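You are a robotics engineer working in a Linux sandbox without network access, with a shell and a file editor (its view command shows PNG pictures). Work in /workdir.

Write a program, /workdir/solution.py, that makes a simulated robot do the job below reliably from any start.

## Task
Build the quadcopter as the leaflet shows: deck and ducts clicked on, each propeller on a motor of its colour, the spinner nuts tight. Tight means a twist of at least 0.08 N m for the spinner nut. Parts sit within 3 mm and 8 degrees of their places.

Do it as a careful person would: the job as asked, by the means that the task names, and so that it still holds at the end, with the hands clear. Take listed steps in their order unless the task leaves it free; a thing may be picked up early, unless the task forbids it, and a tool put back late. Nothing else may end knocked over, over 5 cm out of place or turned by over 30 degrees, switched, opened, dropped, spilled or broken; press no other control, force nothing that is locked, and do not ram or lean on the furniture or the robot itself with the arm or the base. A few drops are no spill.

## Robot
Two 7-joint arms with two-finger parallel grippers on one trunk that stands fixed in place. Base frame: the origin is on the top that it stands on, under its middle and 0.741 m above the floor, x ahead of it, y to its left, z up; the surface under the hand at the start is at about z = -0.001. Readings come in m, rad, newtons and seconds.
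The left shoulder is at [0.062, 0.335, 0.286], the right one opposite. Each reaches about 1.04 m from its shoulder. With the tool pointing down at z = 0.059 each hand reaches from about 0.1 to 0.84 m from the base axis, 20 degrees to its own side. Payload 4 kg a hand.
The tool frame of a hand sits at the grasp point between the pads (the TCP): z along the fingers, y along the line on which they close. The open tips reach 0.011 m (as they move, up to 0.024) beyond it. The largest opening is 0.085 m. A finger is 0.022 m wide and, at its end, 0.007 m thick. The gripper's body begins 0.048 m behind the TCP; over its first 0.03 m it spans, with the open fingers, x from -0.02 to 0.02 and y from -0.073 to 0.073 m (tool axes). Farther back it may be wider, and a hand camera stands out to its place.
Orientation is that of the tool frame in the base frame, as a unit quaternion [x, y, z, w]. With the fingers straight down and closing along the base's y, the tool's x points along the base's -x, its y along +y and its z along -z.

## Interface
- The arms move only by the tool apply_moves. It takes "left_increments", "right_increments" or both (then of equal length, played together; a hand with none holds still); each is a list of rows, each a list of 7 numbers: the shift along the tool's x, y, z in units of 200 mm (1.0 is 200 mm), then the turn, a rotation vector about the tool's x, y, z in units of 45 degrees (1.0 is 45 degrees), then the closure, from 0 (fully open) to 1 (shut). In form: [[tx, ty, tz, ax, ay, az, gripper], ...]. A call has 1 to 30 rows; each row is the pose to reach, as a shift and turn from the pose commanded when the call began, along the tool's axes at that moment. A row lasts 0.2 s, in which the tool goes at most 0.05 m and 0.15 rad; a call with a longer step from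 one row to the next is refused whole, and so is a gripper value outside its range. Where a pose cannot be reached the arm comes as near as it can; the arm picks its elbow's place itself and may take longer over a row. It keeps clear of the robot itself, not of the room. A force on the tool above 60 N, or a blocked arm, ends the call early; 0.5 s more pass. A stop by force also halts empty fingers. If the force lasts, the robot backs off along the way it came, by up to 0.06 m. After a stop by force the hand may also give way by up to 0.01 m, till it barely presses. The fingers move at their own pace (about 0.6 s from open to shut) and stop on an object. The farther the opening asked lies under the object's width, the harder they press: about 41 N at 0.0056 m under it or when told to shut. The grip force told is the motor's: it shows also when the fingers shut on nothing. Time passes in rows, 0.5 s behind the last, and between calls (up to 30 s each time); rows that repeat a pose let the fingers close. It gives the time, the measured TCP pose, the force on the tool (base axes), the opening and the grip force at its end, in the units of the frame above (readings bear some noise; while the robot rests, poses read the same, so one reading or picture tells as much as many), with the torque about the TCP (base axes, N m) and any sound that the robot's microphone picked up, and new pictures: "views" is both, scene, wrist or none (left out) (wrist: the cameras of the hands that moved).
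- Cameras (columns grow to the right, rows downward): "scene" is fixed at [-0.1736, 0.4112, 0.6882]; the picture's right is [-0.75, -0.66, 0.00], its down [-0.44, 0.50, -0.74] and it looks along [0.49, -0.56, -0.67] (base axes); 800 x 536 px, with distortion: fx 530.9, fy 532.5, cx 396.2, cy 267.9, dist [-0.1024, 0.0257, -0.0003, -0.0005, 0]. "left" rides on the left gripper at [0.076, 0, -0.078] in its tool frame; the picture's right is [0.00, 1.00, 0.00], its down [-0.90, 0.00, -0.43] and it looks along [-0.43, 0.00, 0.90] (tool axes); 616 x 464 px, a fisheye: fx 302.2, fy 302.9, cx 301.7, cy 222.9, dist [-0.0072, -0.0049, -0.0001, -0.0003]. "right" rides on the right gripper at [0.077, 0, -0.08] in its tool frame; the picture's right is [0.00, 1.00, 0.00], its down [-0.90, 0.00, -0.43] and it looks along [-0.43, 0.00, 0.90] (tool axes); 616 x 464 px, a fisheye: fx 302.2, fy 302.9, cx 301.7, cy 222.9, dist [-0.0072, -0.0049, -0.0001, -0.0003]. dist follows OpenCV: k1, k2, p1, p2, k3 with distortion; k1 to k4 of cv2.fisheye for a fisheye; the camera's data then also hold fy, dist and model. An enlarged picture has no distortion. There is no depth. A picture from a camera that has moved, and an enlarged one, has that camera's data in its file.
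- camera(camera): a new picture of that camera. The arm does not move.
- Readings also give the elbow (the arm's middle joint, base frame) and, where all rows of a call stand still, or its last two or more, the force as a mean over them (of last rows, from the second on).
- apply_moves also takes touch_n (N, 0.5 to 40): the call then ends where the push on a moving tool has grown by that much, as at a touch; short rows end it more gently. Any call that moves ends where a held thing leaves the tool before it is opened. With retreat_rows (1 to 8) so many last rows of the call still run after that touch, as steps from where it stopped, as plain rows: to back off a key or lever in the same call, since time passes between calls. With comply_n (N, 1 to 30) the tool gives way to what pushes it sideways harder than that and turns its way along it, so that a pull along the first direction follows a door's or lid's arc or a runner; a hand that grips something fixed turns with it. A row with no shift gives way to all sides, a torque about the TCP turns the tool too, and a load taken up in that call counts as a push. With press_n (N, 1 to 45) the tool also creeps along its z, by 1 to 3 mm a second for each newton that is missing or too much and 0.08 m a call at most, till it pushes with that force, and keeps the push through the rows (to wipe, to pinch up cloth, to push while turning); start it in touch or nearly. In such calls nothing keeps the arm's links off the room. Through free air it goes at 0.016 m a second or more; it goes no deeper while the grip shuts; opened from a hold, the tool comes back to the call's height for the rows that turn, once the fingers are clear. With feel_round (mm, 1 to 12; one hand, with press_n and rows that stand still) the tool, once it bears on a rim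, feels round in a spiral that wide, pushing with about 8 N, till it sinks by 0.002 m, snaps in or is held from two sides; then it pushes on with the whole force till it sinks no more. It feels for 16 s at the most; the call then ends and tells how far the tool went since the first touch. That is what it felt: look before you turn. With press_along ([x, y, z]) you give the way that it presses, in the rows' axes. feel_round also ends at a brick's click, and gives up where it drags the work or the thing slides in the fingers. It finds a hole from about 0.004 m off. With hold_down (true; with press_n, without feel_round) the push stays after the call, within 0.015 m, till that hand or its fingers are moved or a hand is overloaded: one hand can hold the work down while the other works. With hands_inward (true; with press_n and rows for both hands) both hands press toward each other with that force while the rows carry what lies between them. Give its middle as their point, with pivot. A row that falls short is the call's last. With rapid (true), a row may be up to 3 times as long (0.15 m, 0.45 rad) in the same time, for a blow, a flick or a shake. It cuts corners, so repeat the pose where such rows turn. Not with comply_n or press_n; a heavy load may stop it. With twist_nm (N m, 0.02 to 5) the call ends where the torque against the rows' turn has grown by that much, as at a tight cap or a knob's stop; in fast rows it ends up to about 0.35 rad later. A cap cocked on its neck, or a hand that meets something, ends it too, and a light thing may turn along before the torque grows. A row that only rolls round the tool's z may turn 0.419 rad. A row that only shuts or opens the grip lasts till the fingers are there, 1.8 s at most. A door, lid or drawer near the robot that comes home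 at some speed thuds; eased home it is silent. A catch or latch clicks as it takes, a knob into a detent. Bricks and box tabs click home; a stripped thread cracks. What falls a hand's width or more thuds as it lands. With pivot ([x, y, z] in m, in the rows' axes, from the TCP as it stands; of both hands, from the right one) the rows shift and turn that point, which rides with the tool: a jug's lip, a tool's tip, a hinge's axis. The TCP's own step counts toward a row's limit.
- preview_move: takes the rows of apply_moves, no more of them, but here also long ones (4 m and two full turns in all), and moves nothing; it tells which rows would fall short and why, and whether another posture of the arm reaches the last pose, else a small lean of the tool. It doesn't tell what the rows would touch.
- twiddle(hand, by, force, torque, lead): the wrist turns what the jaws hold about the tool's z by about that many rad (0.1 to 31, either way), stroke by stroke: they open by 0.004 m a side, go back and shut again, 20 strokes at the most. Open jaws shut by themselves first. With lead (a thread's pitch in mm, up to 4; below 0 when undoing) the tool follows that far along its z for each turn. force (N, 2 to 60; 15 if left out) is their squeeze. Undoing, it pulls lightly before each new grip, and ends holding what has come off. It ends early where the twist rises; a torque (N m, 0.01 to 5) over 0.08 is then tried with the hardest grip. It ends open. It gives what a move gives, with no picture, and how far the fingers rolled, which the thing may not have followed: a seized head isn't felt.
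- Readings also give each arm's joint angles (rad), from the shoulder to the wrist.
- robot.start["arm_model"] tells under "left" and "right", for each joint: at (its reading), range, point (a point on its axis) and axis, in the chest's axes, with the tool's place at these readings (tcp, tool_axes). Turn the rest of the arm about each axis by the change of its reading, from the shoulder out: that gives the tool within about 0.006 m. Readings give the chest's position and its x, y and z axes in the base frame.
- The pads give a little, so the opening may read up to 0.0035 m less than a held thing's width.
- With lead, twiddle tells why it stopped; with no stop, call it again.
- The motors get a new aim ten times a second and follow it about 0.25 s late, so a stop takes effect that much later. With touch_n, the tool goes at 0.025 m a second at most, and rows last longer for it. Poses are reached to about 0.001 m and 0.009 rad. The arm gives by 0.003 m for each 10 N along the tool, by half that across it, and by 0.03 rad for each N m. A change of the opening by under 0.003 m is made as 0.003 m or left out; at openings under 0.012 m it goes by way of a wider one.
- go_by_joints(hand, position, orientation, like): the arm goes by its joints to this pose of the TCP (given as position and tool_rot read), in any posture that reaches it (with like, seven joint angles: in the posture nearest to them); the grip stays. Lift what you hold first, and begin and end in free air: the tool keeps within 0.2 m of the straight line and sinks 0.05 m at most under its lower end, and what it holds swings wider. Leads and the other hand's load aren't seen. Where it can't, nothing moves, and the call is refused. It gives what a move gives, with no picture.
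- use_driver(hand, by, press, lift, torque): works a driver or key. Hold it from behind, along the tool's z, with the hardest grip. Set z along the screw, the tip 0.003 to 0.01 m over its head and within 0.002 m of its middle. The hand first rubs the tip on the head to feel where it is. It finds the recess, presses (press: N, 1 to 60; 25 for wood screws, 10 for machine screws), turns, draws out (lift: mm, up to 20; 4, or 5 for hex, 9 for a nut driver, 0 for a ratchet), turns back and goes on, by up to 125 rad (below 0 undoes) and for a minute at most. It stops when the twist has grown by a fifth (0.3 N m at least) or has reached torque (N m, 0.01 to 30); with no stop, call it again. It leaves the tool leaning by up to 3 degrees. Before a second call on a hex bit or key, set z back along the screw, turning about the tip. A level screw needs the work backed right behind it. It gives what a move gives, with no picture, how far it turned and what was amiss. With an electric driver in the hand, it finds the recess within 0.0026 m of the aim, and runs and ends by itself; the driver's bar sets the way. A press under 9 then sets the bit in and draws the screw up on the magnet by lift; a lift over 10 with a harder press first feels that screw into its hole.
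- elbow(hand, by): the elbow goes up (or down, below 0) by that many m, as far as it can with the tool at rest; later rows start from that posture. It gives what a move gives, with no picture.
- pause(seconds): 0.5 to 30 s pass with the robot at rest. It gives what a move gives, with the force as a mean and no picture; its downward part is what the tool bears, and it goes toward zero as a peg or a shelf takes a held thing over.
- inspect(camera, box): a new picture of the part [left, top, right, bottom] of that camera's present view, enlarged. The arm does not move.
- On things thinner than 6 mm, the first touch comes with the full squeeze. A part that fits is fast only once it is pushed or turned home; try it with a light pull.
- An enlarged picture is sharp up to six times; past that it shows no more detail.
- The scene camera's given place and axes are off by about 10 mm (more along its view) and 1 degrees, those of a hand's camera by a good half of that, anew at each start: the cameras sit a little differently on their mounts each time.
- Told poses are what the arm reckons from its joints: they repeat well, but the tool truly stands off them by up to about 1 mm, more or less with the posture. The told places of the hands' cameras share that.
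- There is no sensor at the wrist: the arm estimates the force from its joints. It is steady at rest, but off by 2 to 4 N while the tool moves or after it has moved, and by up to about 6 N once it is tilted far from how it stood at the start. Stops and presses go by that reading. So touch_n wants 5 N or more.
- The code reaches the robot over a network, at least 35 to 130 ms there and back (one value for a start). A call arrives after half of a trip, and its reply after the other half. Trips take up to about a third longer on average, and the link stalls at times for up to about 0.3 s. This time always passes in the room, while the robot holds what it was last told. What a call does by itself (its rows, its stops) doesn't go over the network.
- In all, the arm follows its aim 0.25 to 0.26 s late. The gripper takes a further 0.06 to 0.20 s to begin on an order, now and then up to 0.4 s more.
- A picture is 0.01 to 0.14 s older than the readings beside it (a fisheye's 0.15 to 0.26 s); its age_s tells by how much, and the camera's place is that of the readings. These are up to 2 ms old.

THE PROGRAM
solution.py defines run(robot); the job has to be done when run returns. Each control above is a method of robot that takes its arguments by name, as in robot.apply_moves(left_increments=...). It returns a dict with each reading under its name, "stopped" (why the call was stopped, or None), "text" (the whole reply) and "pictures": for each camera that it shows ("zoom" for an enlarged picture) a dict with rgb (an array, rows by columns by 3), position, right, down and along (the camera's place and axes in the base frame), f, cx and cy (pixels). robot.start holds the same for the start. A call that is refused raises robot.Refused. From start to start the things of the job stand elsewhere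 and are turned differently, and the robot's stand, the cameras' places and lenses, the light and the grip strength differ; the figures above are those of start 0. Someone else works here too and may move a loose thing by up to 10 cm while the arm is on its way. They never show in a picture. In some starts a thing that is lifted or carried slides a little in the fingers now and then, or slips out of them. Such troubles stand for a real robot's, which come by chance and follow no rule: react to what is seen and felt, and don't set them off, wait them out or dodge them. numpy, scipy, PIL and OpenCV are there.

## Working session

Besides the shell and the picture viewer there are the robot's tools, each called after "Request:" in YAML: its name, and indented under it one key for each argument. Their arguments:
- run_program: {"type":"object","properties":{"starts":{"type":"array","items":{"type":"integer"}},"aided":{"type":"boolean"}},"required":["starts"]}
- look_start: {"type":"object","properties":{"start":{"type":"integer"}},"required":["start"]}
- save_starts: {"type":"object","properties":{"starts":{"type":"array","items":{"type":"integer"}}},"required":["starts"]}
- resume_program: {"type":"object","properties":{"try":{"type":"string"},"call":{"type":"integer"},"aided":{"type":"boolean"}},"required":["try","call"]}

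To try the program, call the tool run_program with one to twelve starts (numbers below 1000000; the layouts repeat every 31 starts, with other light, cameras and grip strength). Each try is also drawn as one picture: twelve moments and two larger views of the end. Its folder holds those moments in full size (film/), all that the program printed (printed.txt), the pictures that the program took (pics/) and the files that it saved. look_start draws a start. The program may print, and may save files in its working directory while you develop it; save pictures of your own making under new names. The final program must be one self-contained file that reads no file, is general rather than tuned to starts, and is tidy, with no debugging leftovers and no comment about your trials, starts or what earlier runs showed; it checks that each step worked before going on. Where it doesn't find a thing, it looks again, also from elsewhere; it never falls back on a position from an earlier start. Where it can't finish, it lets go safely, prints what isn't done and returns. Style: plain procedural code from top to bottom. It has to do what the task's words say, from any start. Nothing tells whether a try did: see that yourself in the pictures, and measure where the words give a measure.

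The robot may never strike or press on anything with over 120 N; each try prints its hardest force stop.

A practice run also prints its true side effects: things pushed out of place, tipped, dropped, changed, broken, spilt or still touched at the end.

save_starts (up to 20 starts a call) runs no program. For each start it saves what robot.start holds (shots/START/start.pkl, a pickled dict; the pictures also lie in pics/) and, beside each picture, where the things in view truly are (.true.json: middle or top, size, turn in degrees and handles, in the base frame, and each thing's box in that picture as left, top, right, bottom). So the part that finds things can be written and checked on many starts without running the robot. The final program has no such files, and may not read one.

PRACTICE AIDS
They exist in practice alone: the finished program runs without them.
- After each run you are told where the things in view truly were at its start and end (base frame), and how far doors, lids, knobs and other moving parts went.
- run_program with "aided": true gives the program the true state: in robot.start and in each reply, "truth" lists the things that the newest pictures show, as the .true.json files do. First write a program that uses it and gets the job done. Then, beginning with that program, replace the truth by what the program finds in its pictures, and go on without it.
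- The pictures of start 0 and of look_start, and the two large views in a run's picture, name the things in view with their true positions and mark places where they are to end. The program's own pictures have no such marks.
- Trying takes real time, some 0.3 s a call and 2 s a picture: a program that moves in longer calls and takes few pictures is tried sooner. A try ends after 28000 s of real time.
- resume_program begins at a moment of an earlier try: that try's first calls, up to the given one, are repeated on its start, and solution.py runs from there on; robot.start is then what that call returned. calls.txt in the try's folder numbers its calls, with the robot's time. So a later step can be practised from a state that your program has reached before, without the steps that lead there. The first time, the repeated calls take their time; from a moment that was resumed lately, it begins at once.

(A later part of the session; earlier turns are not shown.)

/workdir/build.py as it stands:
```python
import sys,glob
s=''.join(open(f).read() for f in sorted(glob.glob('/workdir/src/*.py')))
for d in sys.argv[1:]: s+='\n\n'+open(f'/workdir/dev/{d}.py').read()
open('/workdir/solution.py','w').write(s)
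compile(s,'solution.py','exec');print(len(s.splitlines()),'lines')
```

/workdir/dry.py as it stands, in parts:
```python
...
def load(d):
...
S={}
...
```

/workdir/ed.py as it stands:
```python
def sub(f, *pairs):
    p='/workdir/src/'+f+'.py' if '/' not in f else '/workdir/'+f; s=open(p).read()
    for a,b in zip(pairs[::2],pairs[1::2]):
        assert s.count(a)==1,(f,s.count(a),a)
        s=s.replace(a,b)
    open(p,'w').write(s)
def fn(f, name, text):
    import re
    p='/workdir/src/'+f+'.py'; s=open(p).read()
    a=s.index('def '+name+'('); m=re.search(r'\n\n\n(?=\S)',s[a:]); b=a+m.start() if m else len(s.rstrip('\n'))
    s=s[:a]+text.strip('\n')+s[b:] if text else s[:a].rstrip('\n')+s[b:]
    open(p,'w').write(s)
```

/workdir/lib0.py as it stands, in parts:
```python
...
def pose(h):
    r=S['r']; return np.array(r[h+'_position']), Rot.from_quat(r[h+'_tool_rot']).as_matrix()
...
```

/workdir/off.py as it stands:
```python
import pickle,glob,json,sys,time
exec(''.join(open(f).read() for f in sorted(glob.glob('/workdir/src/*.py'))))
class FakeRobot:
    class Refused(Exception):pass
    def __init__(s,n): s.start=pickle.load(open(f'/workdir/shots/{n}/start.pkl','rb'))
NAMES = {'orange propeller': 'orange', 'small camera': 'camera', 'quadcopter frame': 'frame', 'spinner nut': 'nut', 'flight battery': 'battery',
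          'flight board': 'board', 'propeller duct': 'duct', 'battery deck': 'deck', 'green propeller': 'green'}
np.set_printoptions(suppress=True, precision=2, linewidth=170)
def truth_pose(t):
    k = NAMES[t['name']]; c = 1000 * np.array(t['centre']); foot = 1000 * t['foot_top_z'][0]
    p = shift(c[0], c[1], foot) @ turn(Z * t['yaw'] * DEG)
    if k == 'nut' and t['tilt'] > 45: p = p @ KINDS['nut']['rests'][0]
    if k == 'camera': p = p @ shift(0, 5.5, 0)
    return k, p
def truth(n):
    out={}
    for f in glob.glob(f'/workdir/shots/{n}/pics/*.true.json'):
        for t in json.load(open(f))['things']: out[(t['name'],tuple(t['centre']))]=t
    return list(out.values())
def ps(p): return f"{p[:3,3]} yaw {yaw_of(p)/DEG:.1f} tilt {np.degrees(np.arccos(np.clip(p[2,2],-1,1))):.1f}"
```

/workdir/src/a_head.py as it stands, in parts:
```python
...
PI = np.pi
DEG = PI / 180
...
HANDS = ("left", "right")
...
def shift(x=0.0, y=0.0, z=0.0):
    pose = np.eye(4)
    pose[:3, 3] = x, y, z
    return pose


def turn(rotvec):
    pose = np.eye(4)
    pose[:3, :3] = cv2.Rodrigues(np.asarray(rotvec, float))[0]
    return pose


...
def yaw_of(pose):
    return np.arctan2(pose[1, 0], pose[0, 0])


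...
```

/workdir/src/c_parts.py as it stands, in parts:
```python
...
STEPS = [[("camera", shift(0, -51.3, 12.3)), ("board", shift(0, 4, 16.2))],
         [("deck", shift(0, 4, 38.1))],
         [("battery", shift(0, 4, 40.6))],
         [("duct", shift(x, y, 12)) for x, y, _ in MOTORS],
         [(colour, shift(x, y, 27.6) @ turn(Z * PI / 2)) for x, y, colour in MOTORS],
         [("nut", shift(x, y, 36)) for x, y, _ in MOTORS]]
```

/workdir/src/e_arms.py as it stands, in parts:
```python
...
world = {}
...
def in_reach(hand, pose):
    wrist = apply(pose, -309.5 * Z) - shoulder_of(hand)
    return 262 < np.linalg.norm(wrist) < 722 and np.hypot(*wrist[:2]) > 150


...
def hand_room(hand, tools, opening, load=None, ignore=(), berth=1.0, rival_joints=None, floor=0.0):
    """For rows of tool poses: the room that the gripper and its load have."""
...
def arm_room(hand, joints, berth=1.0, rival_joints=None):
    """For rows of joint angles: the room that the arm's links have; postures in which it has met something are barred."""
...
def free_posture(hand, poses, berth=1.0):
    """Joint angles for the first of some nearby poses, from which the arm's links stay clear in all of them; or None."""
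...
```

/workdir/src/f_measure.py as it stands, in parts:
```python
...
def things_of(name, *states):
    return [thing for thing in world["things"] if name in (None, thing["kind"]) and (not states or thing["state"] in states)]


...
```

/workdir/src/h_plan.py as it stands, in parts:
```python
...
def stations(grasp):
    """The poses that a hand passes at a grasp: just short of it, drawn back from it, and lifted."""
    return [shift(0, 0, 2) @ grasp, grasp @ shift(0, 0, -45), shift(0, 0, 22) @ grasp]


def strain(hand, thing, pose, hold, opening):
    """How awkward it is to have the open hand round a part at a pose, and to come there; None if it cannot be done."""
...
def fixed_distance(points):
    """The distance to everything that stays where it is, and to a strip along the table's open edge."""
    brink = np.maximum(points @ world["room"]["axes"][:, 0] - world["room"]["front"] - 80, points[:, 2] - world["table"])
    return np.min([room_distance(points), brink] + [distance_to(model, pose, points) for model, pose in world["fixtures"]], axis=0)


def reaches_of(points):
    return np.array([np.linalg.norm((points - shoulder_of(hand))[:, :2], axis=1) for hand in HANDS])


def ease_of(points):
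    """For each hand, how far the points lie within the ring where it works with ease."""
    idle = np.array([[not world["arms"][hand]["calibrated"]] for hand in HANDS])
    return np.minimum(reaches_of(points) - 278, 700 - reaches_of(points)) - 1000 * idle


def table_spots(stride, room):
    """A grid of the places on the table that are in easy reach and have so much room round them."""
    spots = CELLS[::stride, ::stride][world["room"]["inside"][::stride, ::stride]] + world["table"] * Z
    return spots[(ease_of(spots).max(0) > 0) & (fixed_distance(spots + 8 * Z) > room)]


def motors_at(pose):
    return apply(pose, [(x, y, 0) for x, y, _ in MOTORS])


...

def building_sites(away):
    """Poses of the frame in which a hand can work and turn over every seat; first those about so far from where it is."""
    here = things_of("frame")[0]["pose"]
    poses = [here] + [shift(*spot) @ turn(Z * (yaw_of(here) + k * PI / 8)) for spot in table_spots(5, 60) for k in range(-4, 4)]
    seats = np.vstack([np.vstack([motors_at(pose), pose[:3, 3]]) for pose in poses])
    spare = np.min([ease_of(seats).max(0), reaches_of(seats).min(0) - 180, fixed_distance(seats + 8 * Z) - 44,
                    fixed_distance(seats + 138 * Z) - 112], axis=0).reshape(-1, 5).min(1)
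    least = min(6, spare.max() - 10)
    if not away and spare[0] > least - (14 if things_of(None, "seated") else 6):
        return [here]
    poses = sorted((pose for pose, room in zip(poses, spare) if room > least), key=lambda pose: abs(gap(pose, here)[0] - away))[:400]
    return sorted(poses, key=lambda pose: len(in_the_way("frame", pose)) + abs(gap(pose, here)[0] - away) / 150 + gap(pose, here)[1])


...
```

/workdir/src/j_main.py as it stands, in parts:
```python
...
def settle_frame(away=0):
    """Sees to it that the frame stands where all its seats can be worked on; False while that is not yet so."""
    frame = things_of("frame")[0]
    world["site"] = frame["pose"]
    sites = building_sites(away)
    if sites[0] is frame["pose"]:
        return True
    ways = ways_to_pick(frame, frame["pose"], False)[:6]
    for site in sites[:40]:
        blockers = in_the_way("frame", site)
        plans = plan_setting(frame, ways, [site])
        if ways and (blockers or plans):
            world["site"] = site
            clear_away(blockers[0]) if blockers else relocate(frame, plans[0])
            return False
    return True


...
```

View /workdir/tmp/m.png

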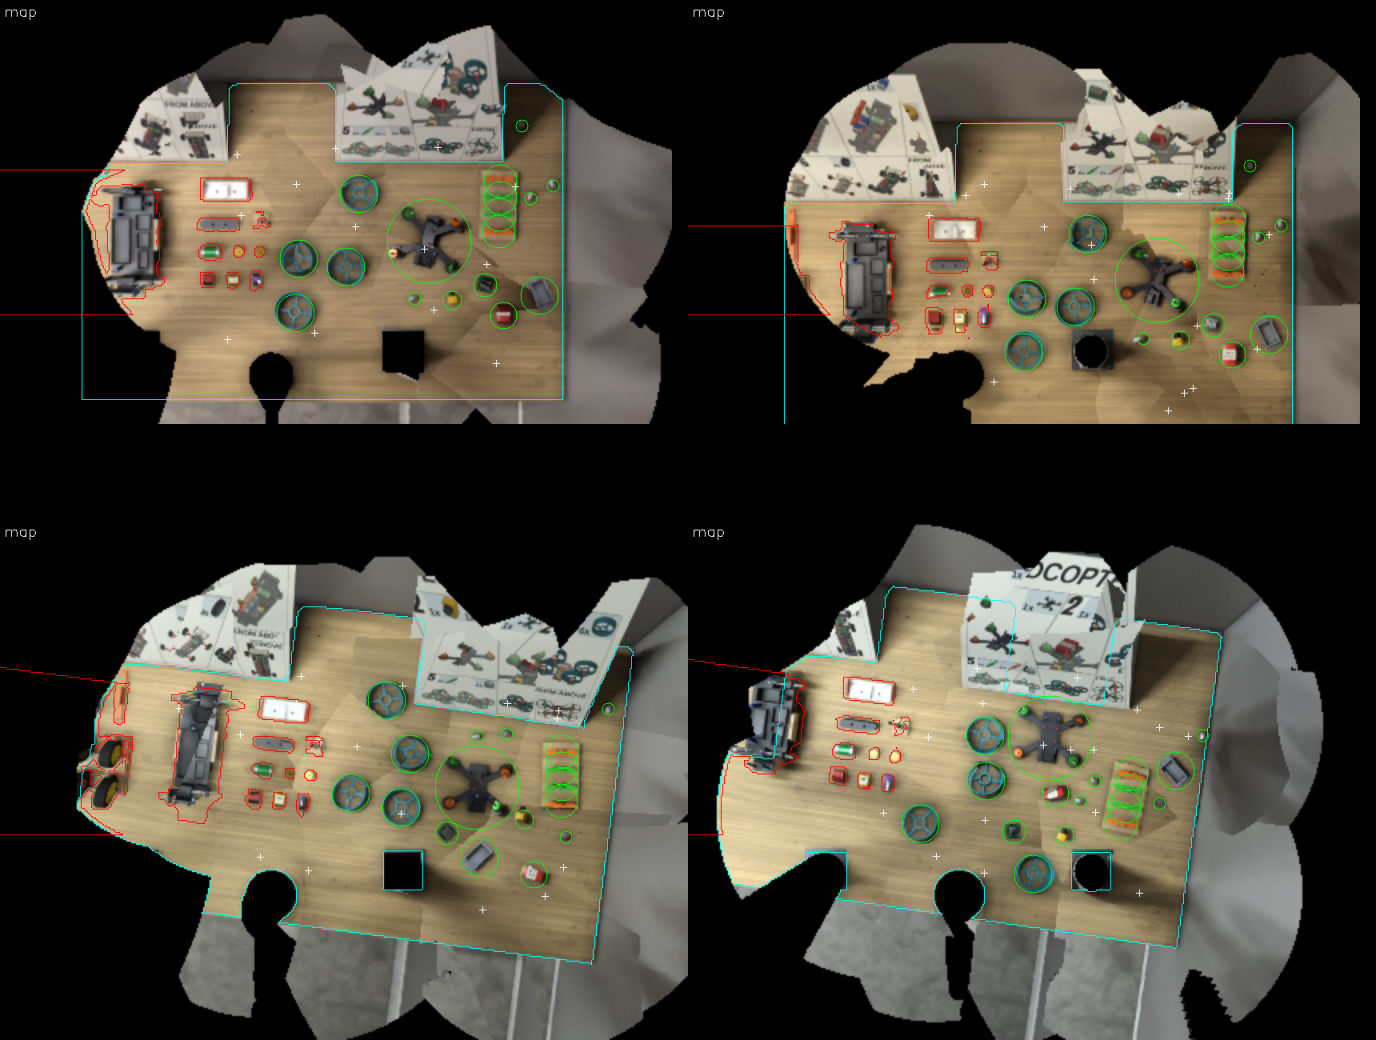

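```bash
cd /workdir && cat > tmp/t.py <<'E'
import glob,pickle,numpy as np,re,collections
T=collections.defaultdict(dict)
for d in sorted(glob.glob('runs/0*_start*')):
    try: w=pickle.load(open(d+'/world.pkl','rb'))
    except Exception as e: continue
    s=int(d.split('start')[1]); P=[t['pose'][:2,3] for t in w['things'] if t['kind'] in('orange','green') and t['pose'] is not None]
    if w.get('room') and len(P)==4: T[s%31][s]=(d[5:8],np.mean(P,0).round().astype(int).tolist())
for l in sorted(T): print(l,' '.join('%d(%s):%s'%(s,*v) for s,v in sorted(T[l].items())))
E
python3 tmp/t.py; cat src/g_survey.py
```

```text
0 0(024):[462, -296] 31(032):[464, -297] 62(043):[466, -298]
1 1(024):[321, -371] 32(033):[321, -370] 63(042):[321, -370] 94(043):[321, -370] 125(044):[320, -369] 156(044):[322, -369]
2 2(025):[359, -264] 64(026):[359, -264] 95(031):[359, -263] 126(043):[359, -263]
3 3(024):[442, -196] 34(033):[444, -197] 65(042):[442, -197] 96(043):[444, -196]
4 4(024):[421, -582] 35(033):[423, -581] 66(043):[421, -584]
5 5(017):[295, -469] 36(033):[296, -468] 67(036):[297, -468] 98(043):[296, -468]
6 6(025):[414, -443] 37(026):[413, -443] 68(031):[413, -443] 99(043):[412, -443]
7 7(017):[300, -725] 38(031):[298, -725] 69(043):[299, -725]
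8 8(025):[374, -207] 39(033):[373, -209] 70(043):[374, -207]
9 9(025):[467, -389] 40(032):[466, -389] 71(043):[466, -388]
10 10(020):[462, -281] 41(033):[462, -280] 72(043):[460, -281]
11 11(020):[358, -488] 42(026):[358, -488] 73(031):[357, -489] 104(042):[358, -486] 135(044):[357, -488]
12 12(020):[242, -415] 43(031):[243, -415] 74(042):[242, -416] 105(044):[243, -416]
13 13(025):[435, -295] 44(032):[435, -294] 75(043):[435, -295]
14 14(025):[450, -211] 45(026):[449, -213] 76(044):[449, -213]
15 15(020):[391, -215] 46(033):[391, -216] 77(042):[391, -214] 108(044):[391, -214]
16 16(020):[431, -378] 47(031):[432, -377] 78(044):[431, -377]
17 17(020):[424, -570] 48(031):[326, -671] 79(044):[324, -673]
18 18(020):[439, -250] 49(031):[440, -252] 80(044):[439, -251]
19 19(025):[458, -300] 50(035):[366, -222] 81(036):[460, -300] 112(044):[481, -398]
20 20(025):[327, -342] 51(031):[327, -342] 82(042):[326, -342] 113(044):[326, -341]
21 21(036):[456, -277] 52(042):[456, -279] 83(044):[456, -279]
22 22(036):[393, -252]
23 23(036):[410, -378]
24 24(036):[356, -314]
25 25(036):[181, -728] 56(042):[181, -728] 87(042):[181, -727]
26 26(036):[498, -305]
27 27(036):[422, -275]
28 28(036):[369, -303] 59(042):[369, -302]
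29 29(036):[340, -474] 60(042):[340, -474]
30 30(036):[383, -273] 61(042):[382, -276]


# ---------------------------------------------------------------- mapping the table

def grown(mask, margin):
    """A mask of the map widened by so many mm, or narrowed if they are below zero."""
    if margin < 0:
        return ~grown(~mask, -margin)
    return cv2.distanceTransform((~mask).astype(np.uint8), cv2.DIST_L2, 5) <= margin / CELL + 0.01


def without_specks(mask, least):
    _, labels, stats, _ = cv2.connectedComponentsWithStats(mask.astype(np.uint8))
    return mask & (stats[labels, cv2.CC_STAT_AREA] >= least)


def unhidden(hand, camera, points, joints):
    """Which points a hand's camera sees past its fingers, the mast and the arms, whose postures are given."""
    eye, pixels = camera["pose"][:3, 3], project(camera, points)
    seen = in_picture(camera, pixels, 3) & (np.linalg.norm(pixels - [camera["cx"], camera["cy"]], axis=1) < camera["f"])
    seen[seen] = ~hidden(points[seen], eye, [*camera["bodies"], world["fixtures"][0]])
    for arm in HANDS:
        centres, radii = arm_balls(arm, joints[arm], 85)
        large = radii > (40 if arm == hand else 8)
        offsets = centres[0, large] - eye
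        along = unit(points[seen] - eye) @ offsets.T
        seen[seen] = ~((along > 0) & ((offsets ** 2).sum(1) - along ** 2 < (radii[large] + 3) ** 2)).any(1)
    return seen


def chart(view):
    """Lays a wide picture out on the map: which cells it shows, and which of them are bare wood."""
    arm = world["arms"][view["hand"]]
    view.update(pose=view["told"] @ arm["error"], table=arm["table"], doubt=0 if arm["calibrated"] else 12)
    cells, eye = CELLS + arm["table"] * Z, view["pose"][:3, 3]
    distance = np.linalg.norm(cells - eye, axis=2)
    seen = distance < min(1.6 * eye[2], 570)
    seen[seen] = unhidden(view["hand"], view, cells[seen], view["joints"])
    light = view["rgb"].max(2)
    even = np.abs(np.log((light + 12.0) / (cv2.medianBlur(light, 11) + 12.0))) < 0.3
    strange = without_specks(~((colour_mask(view, "wood") > 0) & even), 16)
    view.update(pixels=project(view, cells).astype(np.float32), seen=seen, explained=view.get("explained", False) & seen,
                weight=(grown(seen, -12 - view["doubt"]) * (400 / distance) ** 6).astype(np.float32))
    view["bare"] = seen & (sample(cv2.blur(strange.astype(np.float32), (3, 3)), view["pixels"]) < 0.2)


def shadow_of(view, model, pose):
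    """The cells that a body covers in a wide picture."""
    eye, mask = view["pose"][:3, 3], np.zeros(CELLS.shape[:2], np.uint8)
    ring = np.array([(np.cos(a), np.sin(a), 0) for a in (np.arange(16) + 0.5) * PI / 8])
    for at, hx, hy, corner, z0, z1, _ in model["solids"]:
        rim = np.sign(ring) * [hx, hy, 0] + corner * ring
        rays = apply(pose @ inverse(at), np.vstack([rim + z0 * Z, rim + z1 * Z])) - eye
        if rays[:, 2].max() < -20:
            cells = (eye + rays * (view["table"] - eye[2]) / rays[:, 2:] - CELLS[0, 0]) / CELL
            cv2.fillConvexPoly(mask, cv2.convexHull(np.round(cells[:, 1::-1]).astype(np.int32)), 1)
    return mask > 0


def covered_cells(view):
    """The cells that the known parts cover in a wide picture."""
    mask = np.zeros_like(view["seen"])
    for thing in things_of(None, "loose", "seated"):
        mask |= shadow_of(view, KINDS[thing["kind"]]["model"], thing["pose"])
    return mask


def room_axes(rim):
    """The directions of the walls, from the cells where the bare top ends."""
    def sharpness(yaw):
        counts = [np.histogram(values, 800, (-1200, 1200))[0] for values in (rim @ turn(Z * yaw)[:3, :2]).T]
        return (ndimage.gaussian_filter1d(np.array(counts, float), 1.5) ** 2).sum()

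    return turn(Z * max(np.arange(-25, 25, 0.25) * DEG, key=sharpness))[:3, :3]


def extremes(pick, lanes, values, mask, default):
    """For each lane of the map, the least or greatest value among its cells in the mask."""
    result = np.full(lanes.max() + 1, float(default))
    pick.at(result, lanes[mask], values[mask])
    return result


def draw_map():
    """Works out the walls, the leaflets and the clutter from all wide pictures; what was not seen counts as taken."""
    views, footprints = world["views"], np.zeros(CELLS.shape[:2], bool)
    doubt = max(view["doubt"] for view in views)
    for view in views:
        known = [covered_cells(view)] + [shadow_of(view, model, pose) for model, pose in world["fixtures"][1:]]
        view["explained"] |= grown(np.any(known, axis=0), 12 + view["doubt"]) & view["seen"]
    for thing in things_of(None, "loose", "seated"):
        footprints |= shadow_of({"pose": shift(0, 0, 1e5), "table": 0}, KINDS[thing["kind"]]["model"], thing["pose"])
    seen, bare = (np.any([view[key] for view in views], axis=0) for key in ("seen", "bare"))
    safe = sum(view["weight"] * (grown(view["bare"] | view["explained"], -6 - view["doubt"]) - 0.5) for view in views) > 0
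    top = ndimage.binary_fill_holes(without_specks(grown(grown(bare | footprints, -8), 8), 1200))
    axes = room_axes(CELLS[top & grown(seen & ~top, CELL)])
    depth, side = np.moveaxis(CELLS @ axes[:, :2], 2, 0)
    rows, columns = (np.round((values - values.min()) / CELL).astype(int) for values in (depth, side))
    front, back = np.sort(depth[top])[[25, -25]]
    right = np.percentile(extremes(np.minimum, rows, side, top, 1e4)[np.unique(rows[top])], 25)
    right = min(max(right, world["wall"]), shoulder_of("right") @ axes[:, 1] - 100)
    farthest = ndimage.grey_closing(extremes(np.maximum, columns, depth, top, front), 31)
    first_gap = extremes(np.minimum, columns, depth, ~top & (depth > back - LEAFLET), 1e4)
    open_top = depth < ndimage.grey_closing(np.minimum(first_gap, back), 15)[columns]
    safe |= (depth > back - LEAFLET) & grown(bare | np.any([view["explained"] for view in views], axis=0), -6)
    stand = distance_to(*world["fixtures"][0], CELLS.reshape(-1, 3) - 10 * Z).reshape(seen.shape) < 2
    clutter = grown(open_top & (depth > front) & (side > right), -20 - doubt) & ~safe & ~grown(stand, 20)
    clutter &= grown(seen, -32) | (CELLS[..., 0] > 150)
    clutter &= grown(without_specks(clutter, 70), 80)
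    leaflets = ~open_top & (side > right + 70) & (depth < back - 45)
    if world["slot"] is not None:
        leaflets = (leaflets | ndimage.shift(leaflets, SLIDE / CELL * axes[:2, 1], order=0)) & (side > world["slot"])
    world["room"] = {"axes": axes, "front": front, "right": right, "back": back,
                     "inside": (depth > front) & (depth < farthest[columns]) & (side > right) & seen & ~stand,
                     "leaflets": ndimage.distance_transform_edt(~leaflets, (0.87 * CELL, CELL)),
                     "clutter": CELL * ndimage.distance_transform_edt(~clutter)}


# ---------------------------------------------------------------- finding the parts

def candidates(view, name):
    """The places where a wide picture shows something of such a part's size and colour, the nearest first.

    An upright nut mirrors the wood and shows only as a speck, which counts where it has wood all round.
    """
    facts, eye, known = KINDS[name], view["pose"][:3, 3], grown(covered_cells(view), 4)
    unknown = grown(view["seen"], -8) & world["room"]["inside"] & ~known & ~world["foreign"]
    coloured, wood = (np.any([sample(colour_mask(view, colour), view["pixels"]) > 127 for colour in colours], axis=0)
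                      for colours in (facts["colours"], ["wood"]))
    level, spots = apply(facts["rests"][0], facts["height"] / 2 * Z)[2], []
    for mask, smoothing in ((~view["bare"], CELL), (coloured, 0 if facts["model"]["mirror"] else CELL)):
        solid = grown(grown(ndimage.binary_fill_holes(mask & unknown), -smoothing), smoothing)
        count, labels, stats, centres = cv2.connectedComponentsWithStats(solid.astype(np.uint8))
        for k in range(1, count):
            spot, area = CELLS[0, 0] + np.r_[CELL * centres[k, ::-1], view["table"]], stats[k, cv2.CC_STAT_AREA] * CELL ** 2
            spot += (eye - spot) * level / (eye - spot)[2]
            if facts["area"][0] < area < facts["area"][1] and all(np.linalg.norm(spot - other) > 12 for other in spots):
                patch = labels == k
                ring = grown(patch, 14) & ~grown(patch, 4)
                apart = view["bare"][ring].mean() > 0.4 and area > 150 or (wood | known)[ring].mean() > 0.9
                if apart and coloured[patch].mean() > 0.1:
                    spots.append(spot)
    return sorted(spots, key=lambda spot: np.linalg.norm(spot - eye))


def askew_rests(facts):
    """The ways in which a part may lie against or on top of others."""
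    ways = [turn(Z * yaw)[:3, 0] for yaw in np.arange(0, 2 * PI / facts["symmetry"], PI / 4)]
    level = [(HERE, z) for z in (0, 10, 20, 32)]
    tilted = [(turn(way * tilt * DEG), z) for way in ways for tilt, z in ((18, 0), (18, 14), (18, 30), (36, 0), (36, 16), (54, 3))]
    return [shift(0, 0, z) @ lying(facts, rest @ tilt) for rest in facts["rests"] if rest[2, 3] != PEG
            for tilt, z in level + (tilted if abs(rest[2, 2]) > 0.9 else [])]


def is_taken(name, place):
    return any(np.linalg.norm(middle_of(twin) - place) < 12 for twin in things_of(name, "loose", "seated"))


def recognise(view, thing, spot, reach=8, askew=False):
    """Tells from an enlarged picture whether the part lies at a spot, and if so notes its pose."""
    name, arm = thing["kind"], world["arms"][view["hand"]]
    facts, model, eye = KINDS[name], model_of(name), view["pose"][:3, 3]
    step, starts, others = np.clip(facts["radius"] / 16, 1.2, 4), [], neighbours(thing, spot)
    tumbled = arm["calibrated"] and (name == "nut" or has_fallen(name, spot))
    rests = askew_rests(facts) if askew else facts["rests"] if tumbled else facts["rests"][:1]
    for group in np.array_split(rests, min(len(rests), 8)):
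        guesses = []
        for rest in group:
            middle = apply(rest, facts["height"] / 2 * Z)
            centre = spot + (eye - spot) * (arm["table"] + middle[2] - spot[2]) / (eye - spot)[2]
            period = 2 * PI / (facts["symmetry"] if abs(rest[2, 2]) > 0.99 else 1)
            guesses += [shift(*centre) @ turn(Z * yaw) @ shift(*-middle) @ rest for yaw in np.arange(0, period, 1.8 * step / facts["radius"])]
        starts += search(model, guesses, view, 0.2 * facts["radius"] + reach, step, others=() if askew else others,
                         taken=[twin["pose"][:3, 3] for twin in things_of(name, "loose", "seated")])
    spread = (8, 8, 8, 12, 12, 8) if askew else (4, 4, 0.2, 0.1, 0.1, 8) if arm["calibrated"] else (8, 8, 6, 0.7, 0.7, 8)
    found = best_fit(model, starts, view, spread, others=others, reaches=(step + 1,) * (1 + 2 * askew) + (1.5, 0.9, 0.55, 0.35))
    if has_fallen(name, spot):
        found = loosened(name, found, view, others)
    expected = any(twin["pose"] is not None and np.linalg.norm(middle_of(twin) - spot) < 10 for twin in things_of(name, "lost"))
    if not agrees(found, 0.55 + 0.1 * askew + (0.5 if expected else 1.2) / facts["radius"]) or found["colours"] < 0.35 + 0.2 * askew:
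        return False
    if is_taken(name, middle_of(thing, found["pose"])):
        return False
    faint = found["edges"] < 0.62 + 2.8 / facts["radius"] + 0.1 * (found["colours"] < 0.7)
    thing.update(state="loose", view=view, faint=faint and np.linalg.norm(eye - spot) > 280)
    move_thing(thing, found["pose"])
    return True


def still_there(hand, thing, reach):
    """Measures a loose part. If it is not as it was noted, looks whether it has rolled or tipped over close by."""
    if sight(hand, thing, reach):
        return True
    thing["state"] = "lost"
    recognise(close_up(hand, middle_of(thing), 1.2 * KINDS[thing["kind"]]["radius"] + 30), thing, middle_of(thing), 25)
    return False


def envelope(name):
    model, size = new_model(), KINDS[name]["radius"] + 3
    add_solid(model, HERE, 2 * size, 2 * size, size, -3, KINDS[name]["height"] + 3)
    return finished(model)


def wide_view(hand):
    view = new_view(hand)
    balance(hand, view)
    view.update(cast=world["arms"][hand]["cast"], joints={arm: joints_of(arm) for arm in HANDS})
    view["bodies"] += [(envelope(thing["kind"]), thing["pose"]) for thing in things_of(None, "held")]
    chart(view)
    world["views"].append(view)
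    del world["views"][20:-16]
    return view


def take_stock(hand):
    """Takes a wide picture, adds it to the map and looks in it for the parts that are missing."""
    view = wide_view(hand)
    draw_map()
    for name in KINDS:
        for spot in candidates(view, name)[:8] if things_of(name, "lost") else ():
            known = on_map(covered_cells(view).astype(float), spot[None])[0] > 0.5
            if things_of(name, "lost") and not known:
                recognise(close_up(hand, spot, 1.2 * KINDS[name]["radius"] + 8), things_of(name, "lost")[0], spot)
    draw_map()


def look_at(spot, distance, twist=0.0):
    """Points a hand's camera at a spot on the table and takes stock from there; twist varies the side it looks from.

    Returns the hand that looked, if any.
    """
    loaded = [hand for hand in HANDS if world["arms"][hand]["load"]]
    around = spot + np.array([(x, y, 0) for x in (-70, 0, 70) for y in (-70, 0, 70)])
    stands = []
    for hand, yaw, tilt in itertools.product(loaded or HANDS, range(-135, 136, 45), (0, 15, -15, 30, -30, 42, -42)):
        bearing = np.arctan2(*(spot - shoulder_of(hand))[1::-1])
        cost = abs(tilt) / 15 + abs(yaw * DEG - twist) / 2 + 1.5 * world["arms"][hand]["parked"]
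        cost -= 3 * world["arms"][hand]["calibrated"]
        stands.append((cost, hand, shift(*spot) @ pointing(bearing + yaw * DEG, tilt * DEG) @ shift(0, 0, -distance)))
    tries = 0
    for _, hand, stand in sorted(stands, key=lambda entry: entry[0]):
        joints = {hand: clear_posture(hand, [stand], 85, world["arms"][hand]["load"], berth=20 if world["arms"][hand]["calibrated"] else 35),
                  other_hand(hand): world["arms"][other_hand(hand)]["home"]}
        if joints[hand] is None or unhidden(hand, {**camera_at(hand, stand), "bodies": []}, around, joints).mean() < 0.5:
            continue
        if park(other_hand(hand)) and travel(hand, stand):
            if not loaded:
                set_opening(hand, 85.5)
            take_stock(hand)
            return hand
        tries += 1
        if tries == 3:
            break
    return None


def place_of(thing):
    return np.r_[middle_of(thing)[:2], world["table"]]


def confirm():
    """Takes a closer look at the parts that were recognised only faintly, from afar."""
    for thing in things_of(None) * 3 if any(arm["calibrated"] for arm in world["arms"].values()) else ():
        if thing["faint"] and thing["state"] == "loose":
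            place, thing["state"] = place_of(thing), "lost"
            if not (look_at(place, 130) or look_at(place, 220)):
                thing["state"] = "loose"
            for twin in things_of(thing["kind"], "loose"):
                twin["faint"] &= np.linalg.norm(place_of(twin) - place) > 10


def sweep(twist, whole):
    """Looks over the table from the wall on the right leftward: all of it, or only till nothing is missing."""
    visited = []
    confirm()
    while whole or things_of(None, "lost"):
        room = world["room"]
        depths = room["front"] + 150, max(room["back"] - LEAFLET, room["front"] + 480)
        spots = [room["axes"] @ [depth, room["right"] + 110 + 220 * k, world["table"]] for k in range(4) for depth in depths[::(-1) ** k]]
        spots = [spot for spot in spots if all(np.linalg.norm(spot - before) > 110 for before in visited)]
        if not spots:
            break
        visited.append(spots[0])
        look_at(spots[0], 310, twist)
        confirm()


def look_for(thing, place, distance):
    """Takes one look for a part round a place; one that has fallen may lie askew, on or against others."""
    name, hand = thing["kind"], look_at(place, distance, world["dice"].uniform(-2.3, 2.3))
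    if hand is None or thing["state"] != "lost":
        return
    if name == "frame":
        recognise(close_up(hand, middle_of(thing), 210), thing, middle_of(thing), 95)
    elif not is_taken(name, middle_of(thing)) and thing["pose"][2, 3] > world["table"] + 9 and sight(hand, thing, 3):
        thing["state"] = "loose"
    elif has_fallen(name, place) and distance < 300:
        view = close_up(hand, place + 20 * Z, KINDS[name]["radius"] + 70)
        if any((colour_mask(view, colour) > 0).mean() > 0.002 for colour in KINDS[name]["colours"]):
            recognise(view, thing, place + 20 * Z, 55, askew=True)
            thing["faint"] = False
    draw_map()


def look_round(thing):
    """Looks for a part round the place where it was, from several sides."""
    for distance in (230, 310, 150):
        if thing["state"] == "lost" and thing["pose"] is not None:
            look_for(thing, place_of(thing), distance)


def find_lost():
    """Looks for the parts that are not where they were: round there, all over the table, and then on the frame."""
    frame, strayed = things_of("frame")[0], [thing for thing in things_of(None, "lost") if thing["pose"] is not None]
    for thing in strayed:
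        look_round(thing)
    sweep(world["dice"].uniform(-2.3, 2.3), False)
    if any(thing["state"] == "lost" and not has_fallen(thing["kind"], place_of(thing)) for thing in strayed):
        world["foreign"] = np.False_
    for thing, (x, y, _) in itertools.product(strayed, MOTORS):
        if thing["state"] == "lost" and frame["state"] != "lost" and has_fallen(thing["kind"], place_of(frame)):
            look_for(thing, apply(frame["pose"], [0.7 * x, 0.7 * y, 0]), 200)


def reconsider(hand):
    """Reads a camera's earlier pictures again, once its mount is known."""
    for thing in things_of(None, "loose"):
        view = thing["view"]
        if view["hand"] == hand:
            middle = apply(inverse(view["pose"]), middle_of(thing))
            view["pose"], thing["state"] = view["told"] @ world["arms"][hand]["error"], "lost"
            recognise(view, thing, apply(view["pose"], middle))
    for view in world["views"]:
        chart(view)
    draw_map()


def add_holder():
    """Notes the wooden board with pegs that the propellers come on."""
    pegs = np.array([thing["pose"][:3, 3] for name in ("orange", "green") for thing in things_of(name, "loose")
                     if thing["pose"][2, 3] > world["table"] + 8])
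    if len(pegs) > 1:
        along = np.linalg.svd(pegs - pegs.mean(0))[2][0]
        pose = shift(*pegs.mean(0)[:2], world["table"]) @ turn(Z * np.arctan2(along[1], along[0]))
        model = new_model()
        add_solid(model, HERE, 2 * np.abs(apply(inverse(pose), pegs)[:, 0]).max() + 42, 88, 0, 0, 8)
        for x, y, _ in apply(inverse(pose), pegs):
            add_solid(model, shift(x, y), 6, 6, 3, 8, 28)
        world["fixtures"].append((finished(model), pose))


def survey():
    """Maps the table, beginning high over its middle, finds the parts and calibrates the cameras on one of them."""
    for hand in HANDS:
        balance(hand, world["robot"].start["pictures"][hand])
        glide(hand, shift(0, 0, max(0, 320 - tool_pose(hand)[2, 3])) @ tool_pose(hand))
    park("left")
    for yaw in (60, 0, -70):
        if travel("right", shift(*shoulder_of("right")[:2]) @ shift(260, 270, 610) @ pointing(yaw * DEG, 22 * DEG) @ shift(0, 0, 310)):
            wide_view("right")
    if not world["views"]:
        return
    draw_map()
    sweep(0.0, True)
    for hand in ("right", "left") * 2:
        for name in ("duct", "frame", "deck"):
            parts = things_of(name, "loose")
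            places = np.array([middle_of(thing) for thing in parts]).reshape(-1, 3)
            reach = np.linalg.norm((places - shoulder_of(hand))[:, :2], axis=1)
            for k in np.argsort(0.3 * np.abs(reach - 430) - np.minimum(room_distance(places), 220)):
                if not world["arms"][hand]["calibrated"] and calibrate(hand, parts[k]):
                    reconsider(hand)
        sweep(1.2, False)
    add_holder()
    draw_map()
    if not things_of(None, "lost"):
        leftmost = max(middle_of(thing)[1] for thing in things_of(None))
        world["foreign"] = grown(world["room"]["clutter"] == 0, 8) | (CELLS[..., 1] > max(leftmost, 200) + 250)
```

View /workdir/runs/044_start105/map.png

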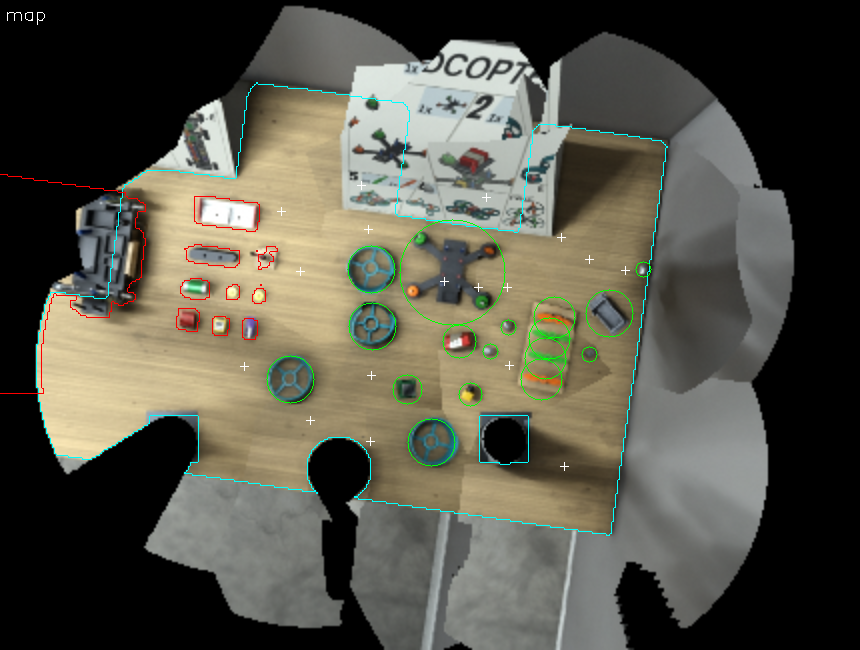

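```bash
cd /workdir && python3 - <<'E'
exec(open('ed.py').read())
sub('h_plan','''def building_sites(away):
''','''def workable(site):
    """Whether a hand could bring each part to its seat if the frame stood at the site, on a cleared table."""
    hands = [hand for hand in HANDS if world["arms"][hand]["calibrated"]]
    things, world["things"], good = world["things"], [{"kind": "frame", "pose": site, "state": "loose"}], True
    for step in STEPS:
        parts = [{"kind": name, "pose": site @ seat, "state": "seated", "failures": []} for name, seat in step]
        world["things"] += parts
        for part in parts:
            good = good and any(strain(hand, part, part["pose"], hold, hold["width"] + 8) is not None
                                for hold in holds(part, part["pose"], part["pose"], True) for hand in hands)
    world["things"] = things
    return good


def building_sites(away):
''','''(14 if things_of(None, "seated") else 6):''','''(14 if things_of(None, "seated") else 6) and workable(here):''')
sub('j_main','for site in sites[:40]:','for site in filter(workable, sites[:40]):')
E
python3 build.py dbg
cat > tmp/s.py <<'E'
import sys; D=sys.argv[1:]; sys.argv=sys.argv[:1]
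__name__='x'
exec(open('/workdir/why.py').read())
def terms(poses):
    seats = np.vstack([np.vstack([motors_at(pose), pose[:3, 3]]) for pose in poses])
    return np.array([ease_of(seats).max(0), reaches_of(seats).min(0) - 180, fixed_distance(seats + 8 * Z) - 44,
                    fixed_distance(seats + 138 * Z) - 112]).reshape(4,-1,5)
_h=holds
def holds(p,*a):
    S['last']=p['kind']; return _h(p,*a)
rng=np.random.default_rng(0)
for d in D:
    load(d)
    here=things_of('frame')[0]['pose']
    poses = [here] + [shift(*spot) @ turn(Z * (yaw_of(here) + k * PI / 8)) for spot in table_spots(5, 60) for k in range(-4, 4)]
    T=terms(poses); sp=T.min((0,2)); print(d,'max %.0f'%sp.max())
    for lo,hi in ((6,20),(0,6),(-6,0),(-12,-6),(-24,-12)):
        K=rng.permutation(np.flatnonzero((sp>lo)&(sp<=hi))); n=len(K); K=K[:10]; t=time.time()
        R=[(workable(poses[k]),S['last'],T[:,k].min(1).round().astype(int).tolist()) for k in K]
        print('  ',lo,hi,n,'ok %d/%d'%(sum(r[0] for r in R),len(R)),'%.1fs'%((time.time()-t)/max(1,len(R))),[r[1:] for r in R if not r[0]],flush=True)
E
export OMP_NUM_THREADS=1 OPENBLAS_NUM_THREADS=1
timeout 550 python3 tmp/s.py runs/044_start79 runs/044_start105 runs/043_start69 > tmp/s1.txt & timeout 550 python3 tmp/s.py runs/042_start87 runs/044_start125 runs/043_start66 > tmp/s2.txt; wait; cat tmp/s1.txt tmp/s2.txt
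```

```text
2541 lines
runs/044_start79 max 0
   6 20 0 ok 0/0 0.0s []
   0 6 2 ok 2/2 1.4s []
   -6 0 6 ok 6/6 1.3s []
   -12 -6 10 ok 9/10 1.3s [('nut', [-11, 16, 3, -3])]
   -24 -12 93 ok 9/10 1.2s [('duct', [-22, -23, 36, 13])]
runs/044_start105 max 68
   6 20 180 ok 10/10 1.3s []
   0 6 77 ok 10/10 1.3s []
   -6 0 87 ok 10/10 1.3s []
   -12 -6 114 ok 10/10 1.3s []
   -24 -12 211 ok 9/10 1.3s [('nut', [-16, 5, -7, 23])]
runs/043_start69 max 4
   6 20 0 ok 0/0 0.0s []
   0 6 7 ok 7/7 1.3s []
   -6 0 21 ok 10/10 1.3s []
   -12 -6 33 ok 10/10 1.3s []
   -24 -12 198 ok 8/10 1.2s [('nut', [-16, 20, 0, -4]), ('duct', [-12, -10, 53, 39])]
runs/042_start87 max 18
   6 20 4 ok 4/4 1.3s []
   0 6 5 ok 5/5 1.3s []
   -6 0 12 ok 10/10 1.3s []
   -12 -6 20 ok 10/10 1.3s []
   -24 -12 73 ok 10/10 1.3s []
runs/044_start125 max 72
   6 20 156 ok 10/10 1.3s []
   0 6 90 ok 10/10 1.3s []
   -6 0 94 ok 10/10 1.3s []
   -12 -6 91 ok 10/10 1.3s []
   -24 -12 220 ok 10/10 1.3s []
runs/043_start66 max 42
   6 20 97 ok 10/10 1.3s []
   0 6 59 ok 10/10 1.3s []
   -6 0 83 ok 10/10 1.3s []
   -12 -6 101 ok 10/10 1.3s []
   -24 -12 227 ok 10/10 1.3s []
```

```bash
cd /workdir && ls runs/044_start79 | grep -v jpg; cat dev/dbg.py | grep -n "pickle" ; cat > tmp/s3.py <<'E'
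import sys; D=sys.argv[1:]; sys.argv=sys.argv[:1]
__name__='x'
exec(open('/workdir/why.py').read())
load('runs/044_start79')
for site in (shift(300,-300,-4.32)@turn(Z*-104.2*DEG), shift(300.64,-300.2,-3.73)@turn(Z*-104.1*DEG)):
    things=world['things']; world['things']=[{"kind": "frame", "pose": site, "state": "loose"}]
    for step in STEPS:
        parts = [{"kind": name, "pose": site @ seat, "state": "seated", "failures": []} for name, seat in step]
        world["things"] += parts
        part=parts[-1]
        if len(parts)==4:
          for hold in holds(part, part["pose"], part["pose"], True):
            g=part['pose']@hold['tool']
            for hand in HANDS:
                if all(in_reach(hand,p) for p in stations(g)):
                    fp=free_posture(hand,stations(g))
                    print(part['kind'],hand,ps(g),strain(hand,part,part['pose'],hold,hold['width']+8),'hand %.1f'%hand_room(hand,stations(g),hold['width']+8,ignore=[part]).min(), fp is not None and arm_room(hand,fp).round(1))
    world['things']=things; print()
E
timeout 500 python3 tmp/s3.py | head -70; timeout 300 python3 dry.py runs/044_start79
```

```text
calls.txt
film
film.png
log.txt
map.png
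map_end.png
pics
printed.txt
solution.py
world.pkl
1:import time as _time, pickle as _pickle, traceback as _tb
70:    _pickle.dump({k: v for k, v in world.items() if k not in ('robot', 'views')}, open(name, 'wb'))
81:    world.clear(); world.update(_pickle.load(open(path, 'rb'))); world['robot'] = robot; world['views'] = []
120:    if world['falls']: _pickle.dump(dict(things=[{k: v for k, v in t.items() if k != 'view'} for t in world['things']], jobs=jobs, **{k: world.get(k) for k in 'readings falls taken site slot'.split()}), open(f"state{_D['calls']}.pkl", 'wb'))
duct left [ 269.63 -332.92   38.33] yaw -59.2 tilt 180.0 None hand -7.6 [49.3]
duct left [ 269.63 -332.92   38.33] yaw 120.8 tilt 180.0 None hand -7.6 [48.1]
duct left [ 254.61 -318.3    38.33] yaw -29.2 tilt 180.0 None hand -7.0 [34.3]
duct left [ 254.61 -318.3    38.33] yaw 150.8 tilt 180.0 None hand -7.0 [34.2]
duct left [ 234.28 -313.16   38.33] yaw 0.8 tilt 180.0 0.597218156917991 hand 0.0 [14.2]
duct left [ 234.28 -313.16   38.33] yaw -179.2 tilt 180.0 None hand -7.9 [14.5]
duct left [ 214.11 -318.87   38.33] yaw 30.8 tilt 180.0 None hand 9.8 False
duct left [ 214.11 -318.87   38.33] yaw -149.2 tilt 180.0 None hand -12.7 False
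duct left [ 199.49 -333.9    38.33] yaw 60.8 tilt 180.0 None hand -3.1 False
duct left [ 199.49 -333.9    38.33] yaw -119.2 tilt 180.0 None hand -10.1 False
duct left [ 194.35 -354.22   38.33] yaw 90.8 tilt 180.0 None hand -10.9 False
duct left [ 194.35 -354.22   38.33] yaw -89.2 tilt 180.0 None hand -10.9 False
green left [ 234.85 -353.66   49.31] yaw -14.2 tilt 180.0 1.0105088915311478 hand 3.8 [16.1]
green left [ 234.85 -353.66   49.31] yaw 165.8 tilt 180.0 None hand -6.1 [16.4]
green left [ 238.44 -354.57   50.93] yaw -14.2 tilt 170.0 None hand 4.1 False
green left [ 238.44 -354.57   50.93] yaw 165.8 tilt 170.0 None hand -25.4 False
green left [ 234.79 -353.64   51.82] yaw -14.2 tilt 160.0 None hand -50.7 False
green left [ 234.79 -353.64   51.82] yaw 165.8 tilt 160.0 None hand -50.7 False
green right [ 234.9  -353.67   51.82] yaw -14.2 tilt 160.0 0.314139624874027 hand 4.3 [145.7]
green right [ 234.9  -353.67   51.82] yaw 165.8 tilt 160.0 1.9898910131885144 hand 4.3 [148.5]
green left [ 231.   -352.68   51.59] yaw -14.2 tilt 150.0 None hand -88.8 False
green left [ 231.   -352.68   51.59] yaw 165.8 tilt 150.0 None hand -88.8 False
green right [ 238.69 -354.63   51.59] yaw -14.2 tilt 150.0 0.0774721599128191 hand 4.2 [101.]
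green right [ 238.69 -354.63   51.59] yaw 165.8 tilt 150.0 1.8370810597743168 hand 4.2 [97.2]
green left [ 227.19 -351.72   50.72] yaw -14.2 tilt 140.0 None hand -116.4 False
green right [ 242.5  -355.59   50.72] yaw 165.8 tilt 140.0 1.7658407351757837 hand 4.2 [57.2]
green left [ 227.19 -351.72   50.72] yaw 165.8 tilt 140.0 None hand -116.4 False
green right [ 242.5  -355.59   50.72] yaw -14.2 tilt 140.0 0.028084570973925027 hand 4.2 [60.4]
nut left [ 234.85 -353.66   59.56] yaw 165.8 tilt 180.0 None hand -6.1 [17.7]
nut left [ 234.85 -353.66   59.56] yaw -14.2 tilt 180.0 1.0287716096634456 hand 7.1 [17.4]
nut left [ 234.85 -353.66   59.56] yaw -164.2 tilt 180.0 1.184503773495678 hand 4.6 [17.9]
nut left [ 234.85 -353.66   59.56] yaw 15.8 tilt 180.0 1.1868796341313814 hand 7.1 [17.2]
nut left [ 234.85 -353.66   59.56] yaw -134.2 tilt 180.0 1.025268914965867 hand 7.1 [17.9]
nut left [ 234.85 -353.66   59.56] yaw 45.8 tilt 180.0 1.3464060899142933 hand 7.1 [17.1]
nut left [ 234.85 -353.66   59.56] yaw -104.2 tilt 180.0 0.8649359172792783 hand 7.1 [17.9]
nut left [ 234.85 -353.66   59.56] yaw 75.8 tilt 180.0 1.50674426792602 hand 7.1 [17.1]
nut left [ 234.85 -353.66   59.56] yaw -74.2 tilt 180.0 0.7179993710018685 hand 7.1 [17.8]
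nut left [ 234.85 -353.66   59.56] yaw 105.8 tilt 180.0 3.27110904403152 hand 7.1 [15.9]
nut left [ 234.85 -353.66   59.56] yaw -44.2 tilt 180.0 0.8724580743630584 hand 7.1 [17.6]
nut left [ 234.85 -353.66   59.56] yaw 135.8 tilt 180.0 1.4979336916184889 hand 7.1 [17.5]

duct left [ 270.33 -333.17   38.92] yaw -59.1 tilt 180.0 None hand -7.6 [50.]
duct left [ 270.33 -333.17   38.92] yaw 120.9 tilt 180.0 None hand -7.6 [48.8]
duct left [ 255.28 -318.58   38.92] yaw -29.1 tilt 180.0 None hand -7.0 [35.]
duct left [ 255.28 -318.58   38.92] yaw 150.9 tilt 180.0 None hand -7.0 [34.9]
duct left [ 234.94 -313.48   38.92] yaw 0.9 tilt 180.0 0.6027969241469526 hand 0.0 [14.9]
duct left [ 234.94 -313.48   38.92] yaw -179.1 tilt 180.0 None hand -7.3 [15.2]
duct left [ 214.78 -319.22   38.92] yaw 30.9 tilt 180.0 None hand 9.8 False
duct left [ 214.78 -319.22   38.92] yaw -149.1 tilt 180.0 None hand -11.9 False
duct left [ 200.19 -334.27   38.92] yaw 60.9 tilt 180.0 None hand -2.6 False
duct left [ 200.19 -334.27   38.92] yaw -119.1 tilt 180.0 None hand -9.6 False
duct left [ 195.09 -354.61   38.92] yaw 90.9 tilt 180.0 None hand -10.1 False
duct left [ 195.09 -354.61   38.92] yaw -89.1 tilt 180.0 None hand -10.1 False
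green left [ 235.58 -353.97   49.9 ] yaw -14.1 tilt 180.0 1.0193313489370444 hand 3.8 [16.9]
green left [ 235.58 -353.97   49.9 ] yaw 165.9 tilt 180.0 None hand -5.4 [17.2]
green left [ 239.18 -354.87   51.52] yaw -14.1 tilt 170.0 None hand 4.1 False
green left [ 239.18 -354.87   51.52] yaw 165.9 tilt 170.0 None hand -24.8 False
green left [ 235.52 -353.96   52.41] yaw -14.1 tilt 160.0 None hand -50.0 False
green left [ 235.52 -353.96   52.41] yaw 165.9 tilt 160.0 None hand -50.0 False
green right [ 235.64 -353.98   52.41] yaw -14.1 tilt 160.0 0.30891331125825855 hand 4.3 [145.]
green right [ 235.64 -353.98   52.41] yaw 165.9 tilt 160.0 1.986453390720981 hand 4.3 [147.8]
green left [ 231.74 -353.     52.18] yaw -14.1 tilt 150.0 None hand -89.1 False
green left [ 231.74 -353.     52.18] yaw 165.9 tilt 150.0 None hand -89.1 False
green right [ 239.42 -354.94   52.18] yaw -14.1 tilt 150.0 0.07254670086315994 hand 4.2 [100.4]
green right [ 239.42 -354.94   52.18] yaw 165.9 tilt 150.0 1.832448295333416 hand 4.2 [96.6]
green left [ 227.92 -352.05   51.31] yaw -14.1 tilt 140.0 None hand -117.2 False
green right [ 243.24 -355.89   51.31] yaw 165.9 tilt 140.0 1.7653648652674334 hand 4.2 [56.5]
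green left [ 227.92 -352.05   51.31] yaw 165.9 tilt 140.0 None hand -117.2 False
green right [ 243.24 -355.89   51.31] yaw -14.1 tilt 140.0 0.02738571834161161 hand 4.2 [59.7]
nut left [ 235.58 -353.97   60.15] yaw 165.9 tilt 180.0 None hand -5.4 [18.5]
_start79   MISSING [('nut', [[375.0, -549.0]])] cpu 168 robot 1508 wall 3 r:duct.l r:fram.r r:deck.r s:SLIDE lee:16 lee:16 lee:16 lee:16 lee:16 lee:16 nut moves 10
```

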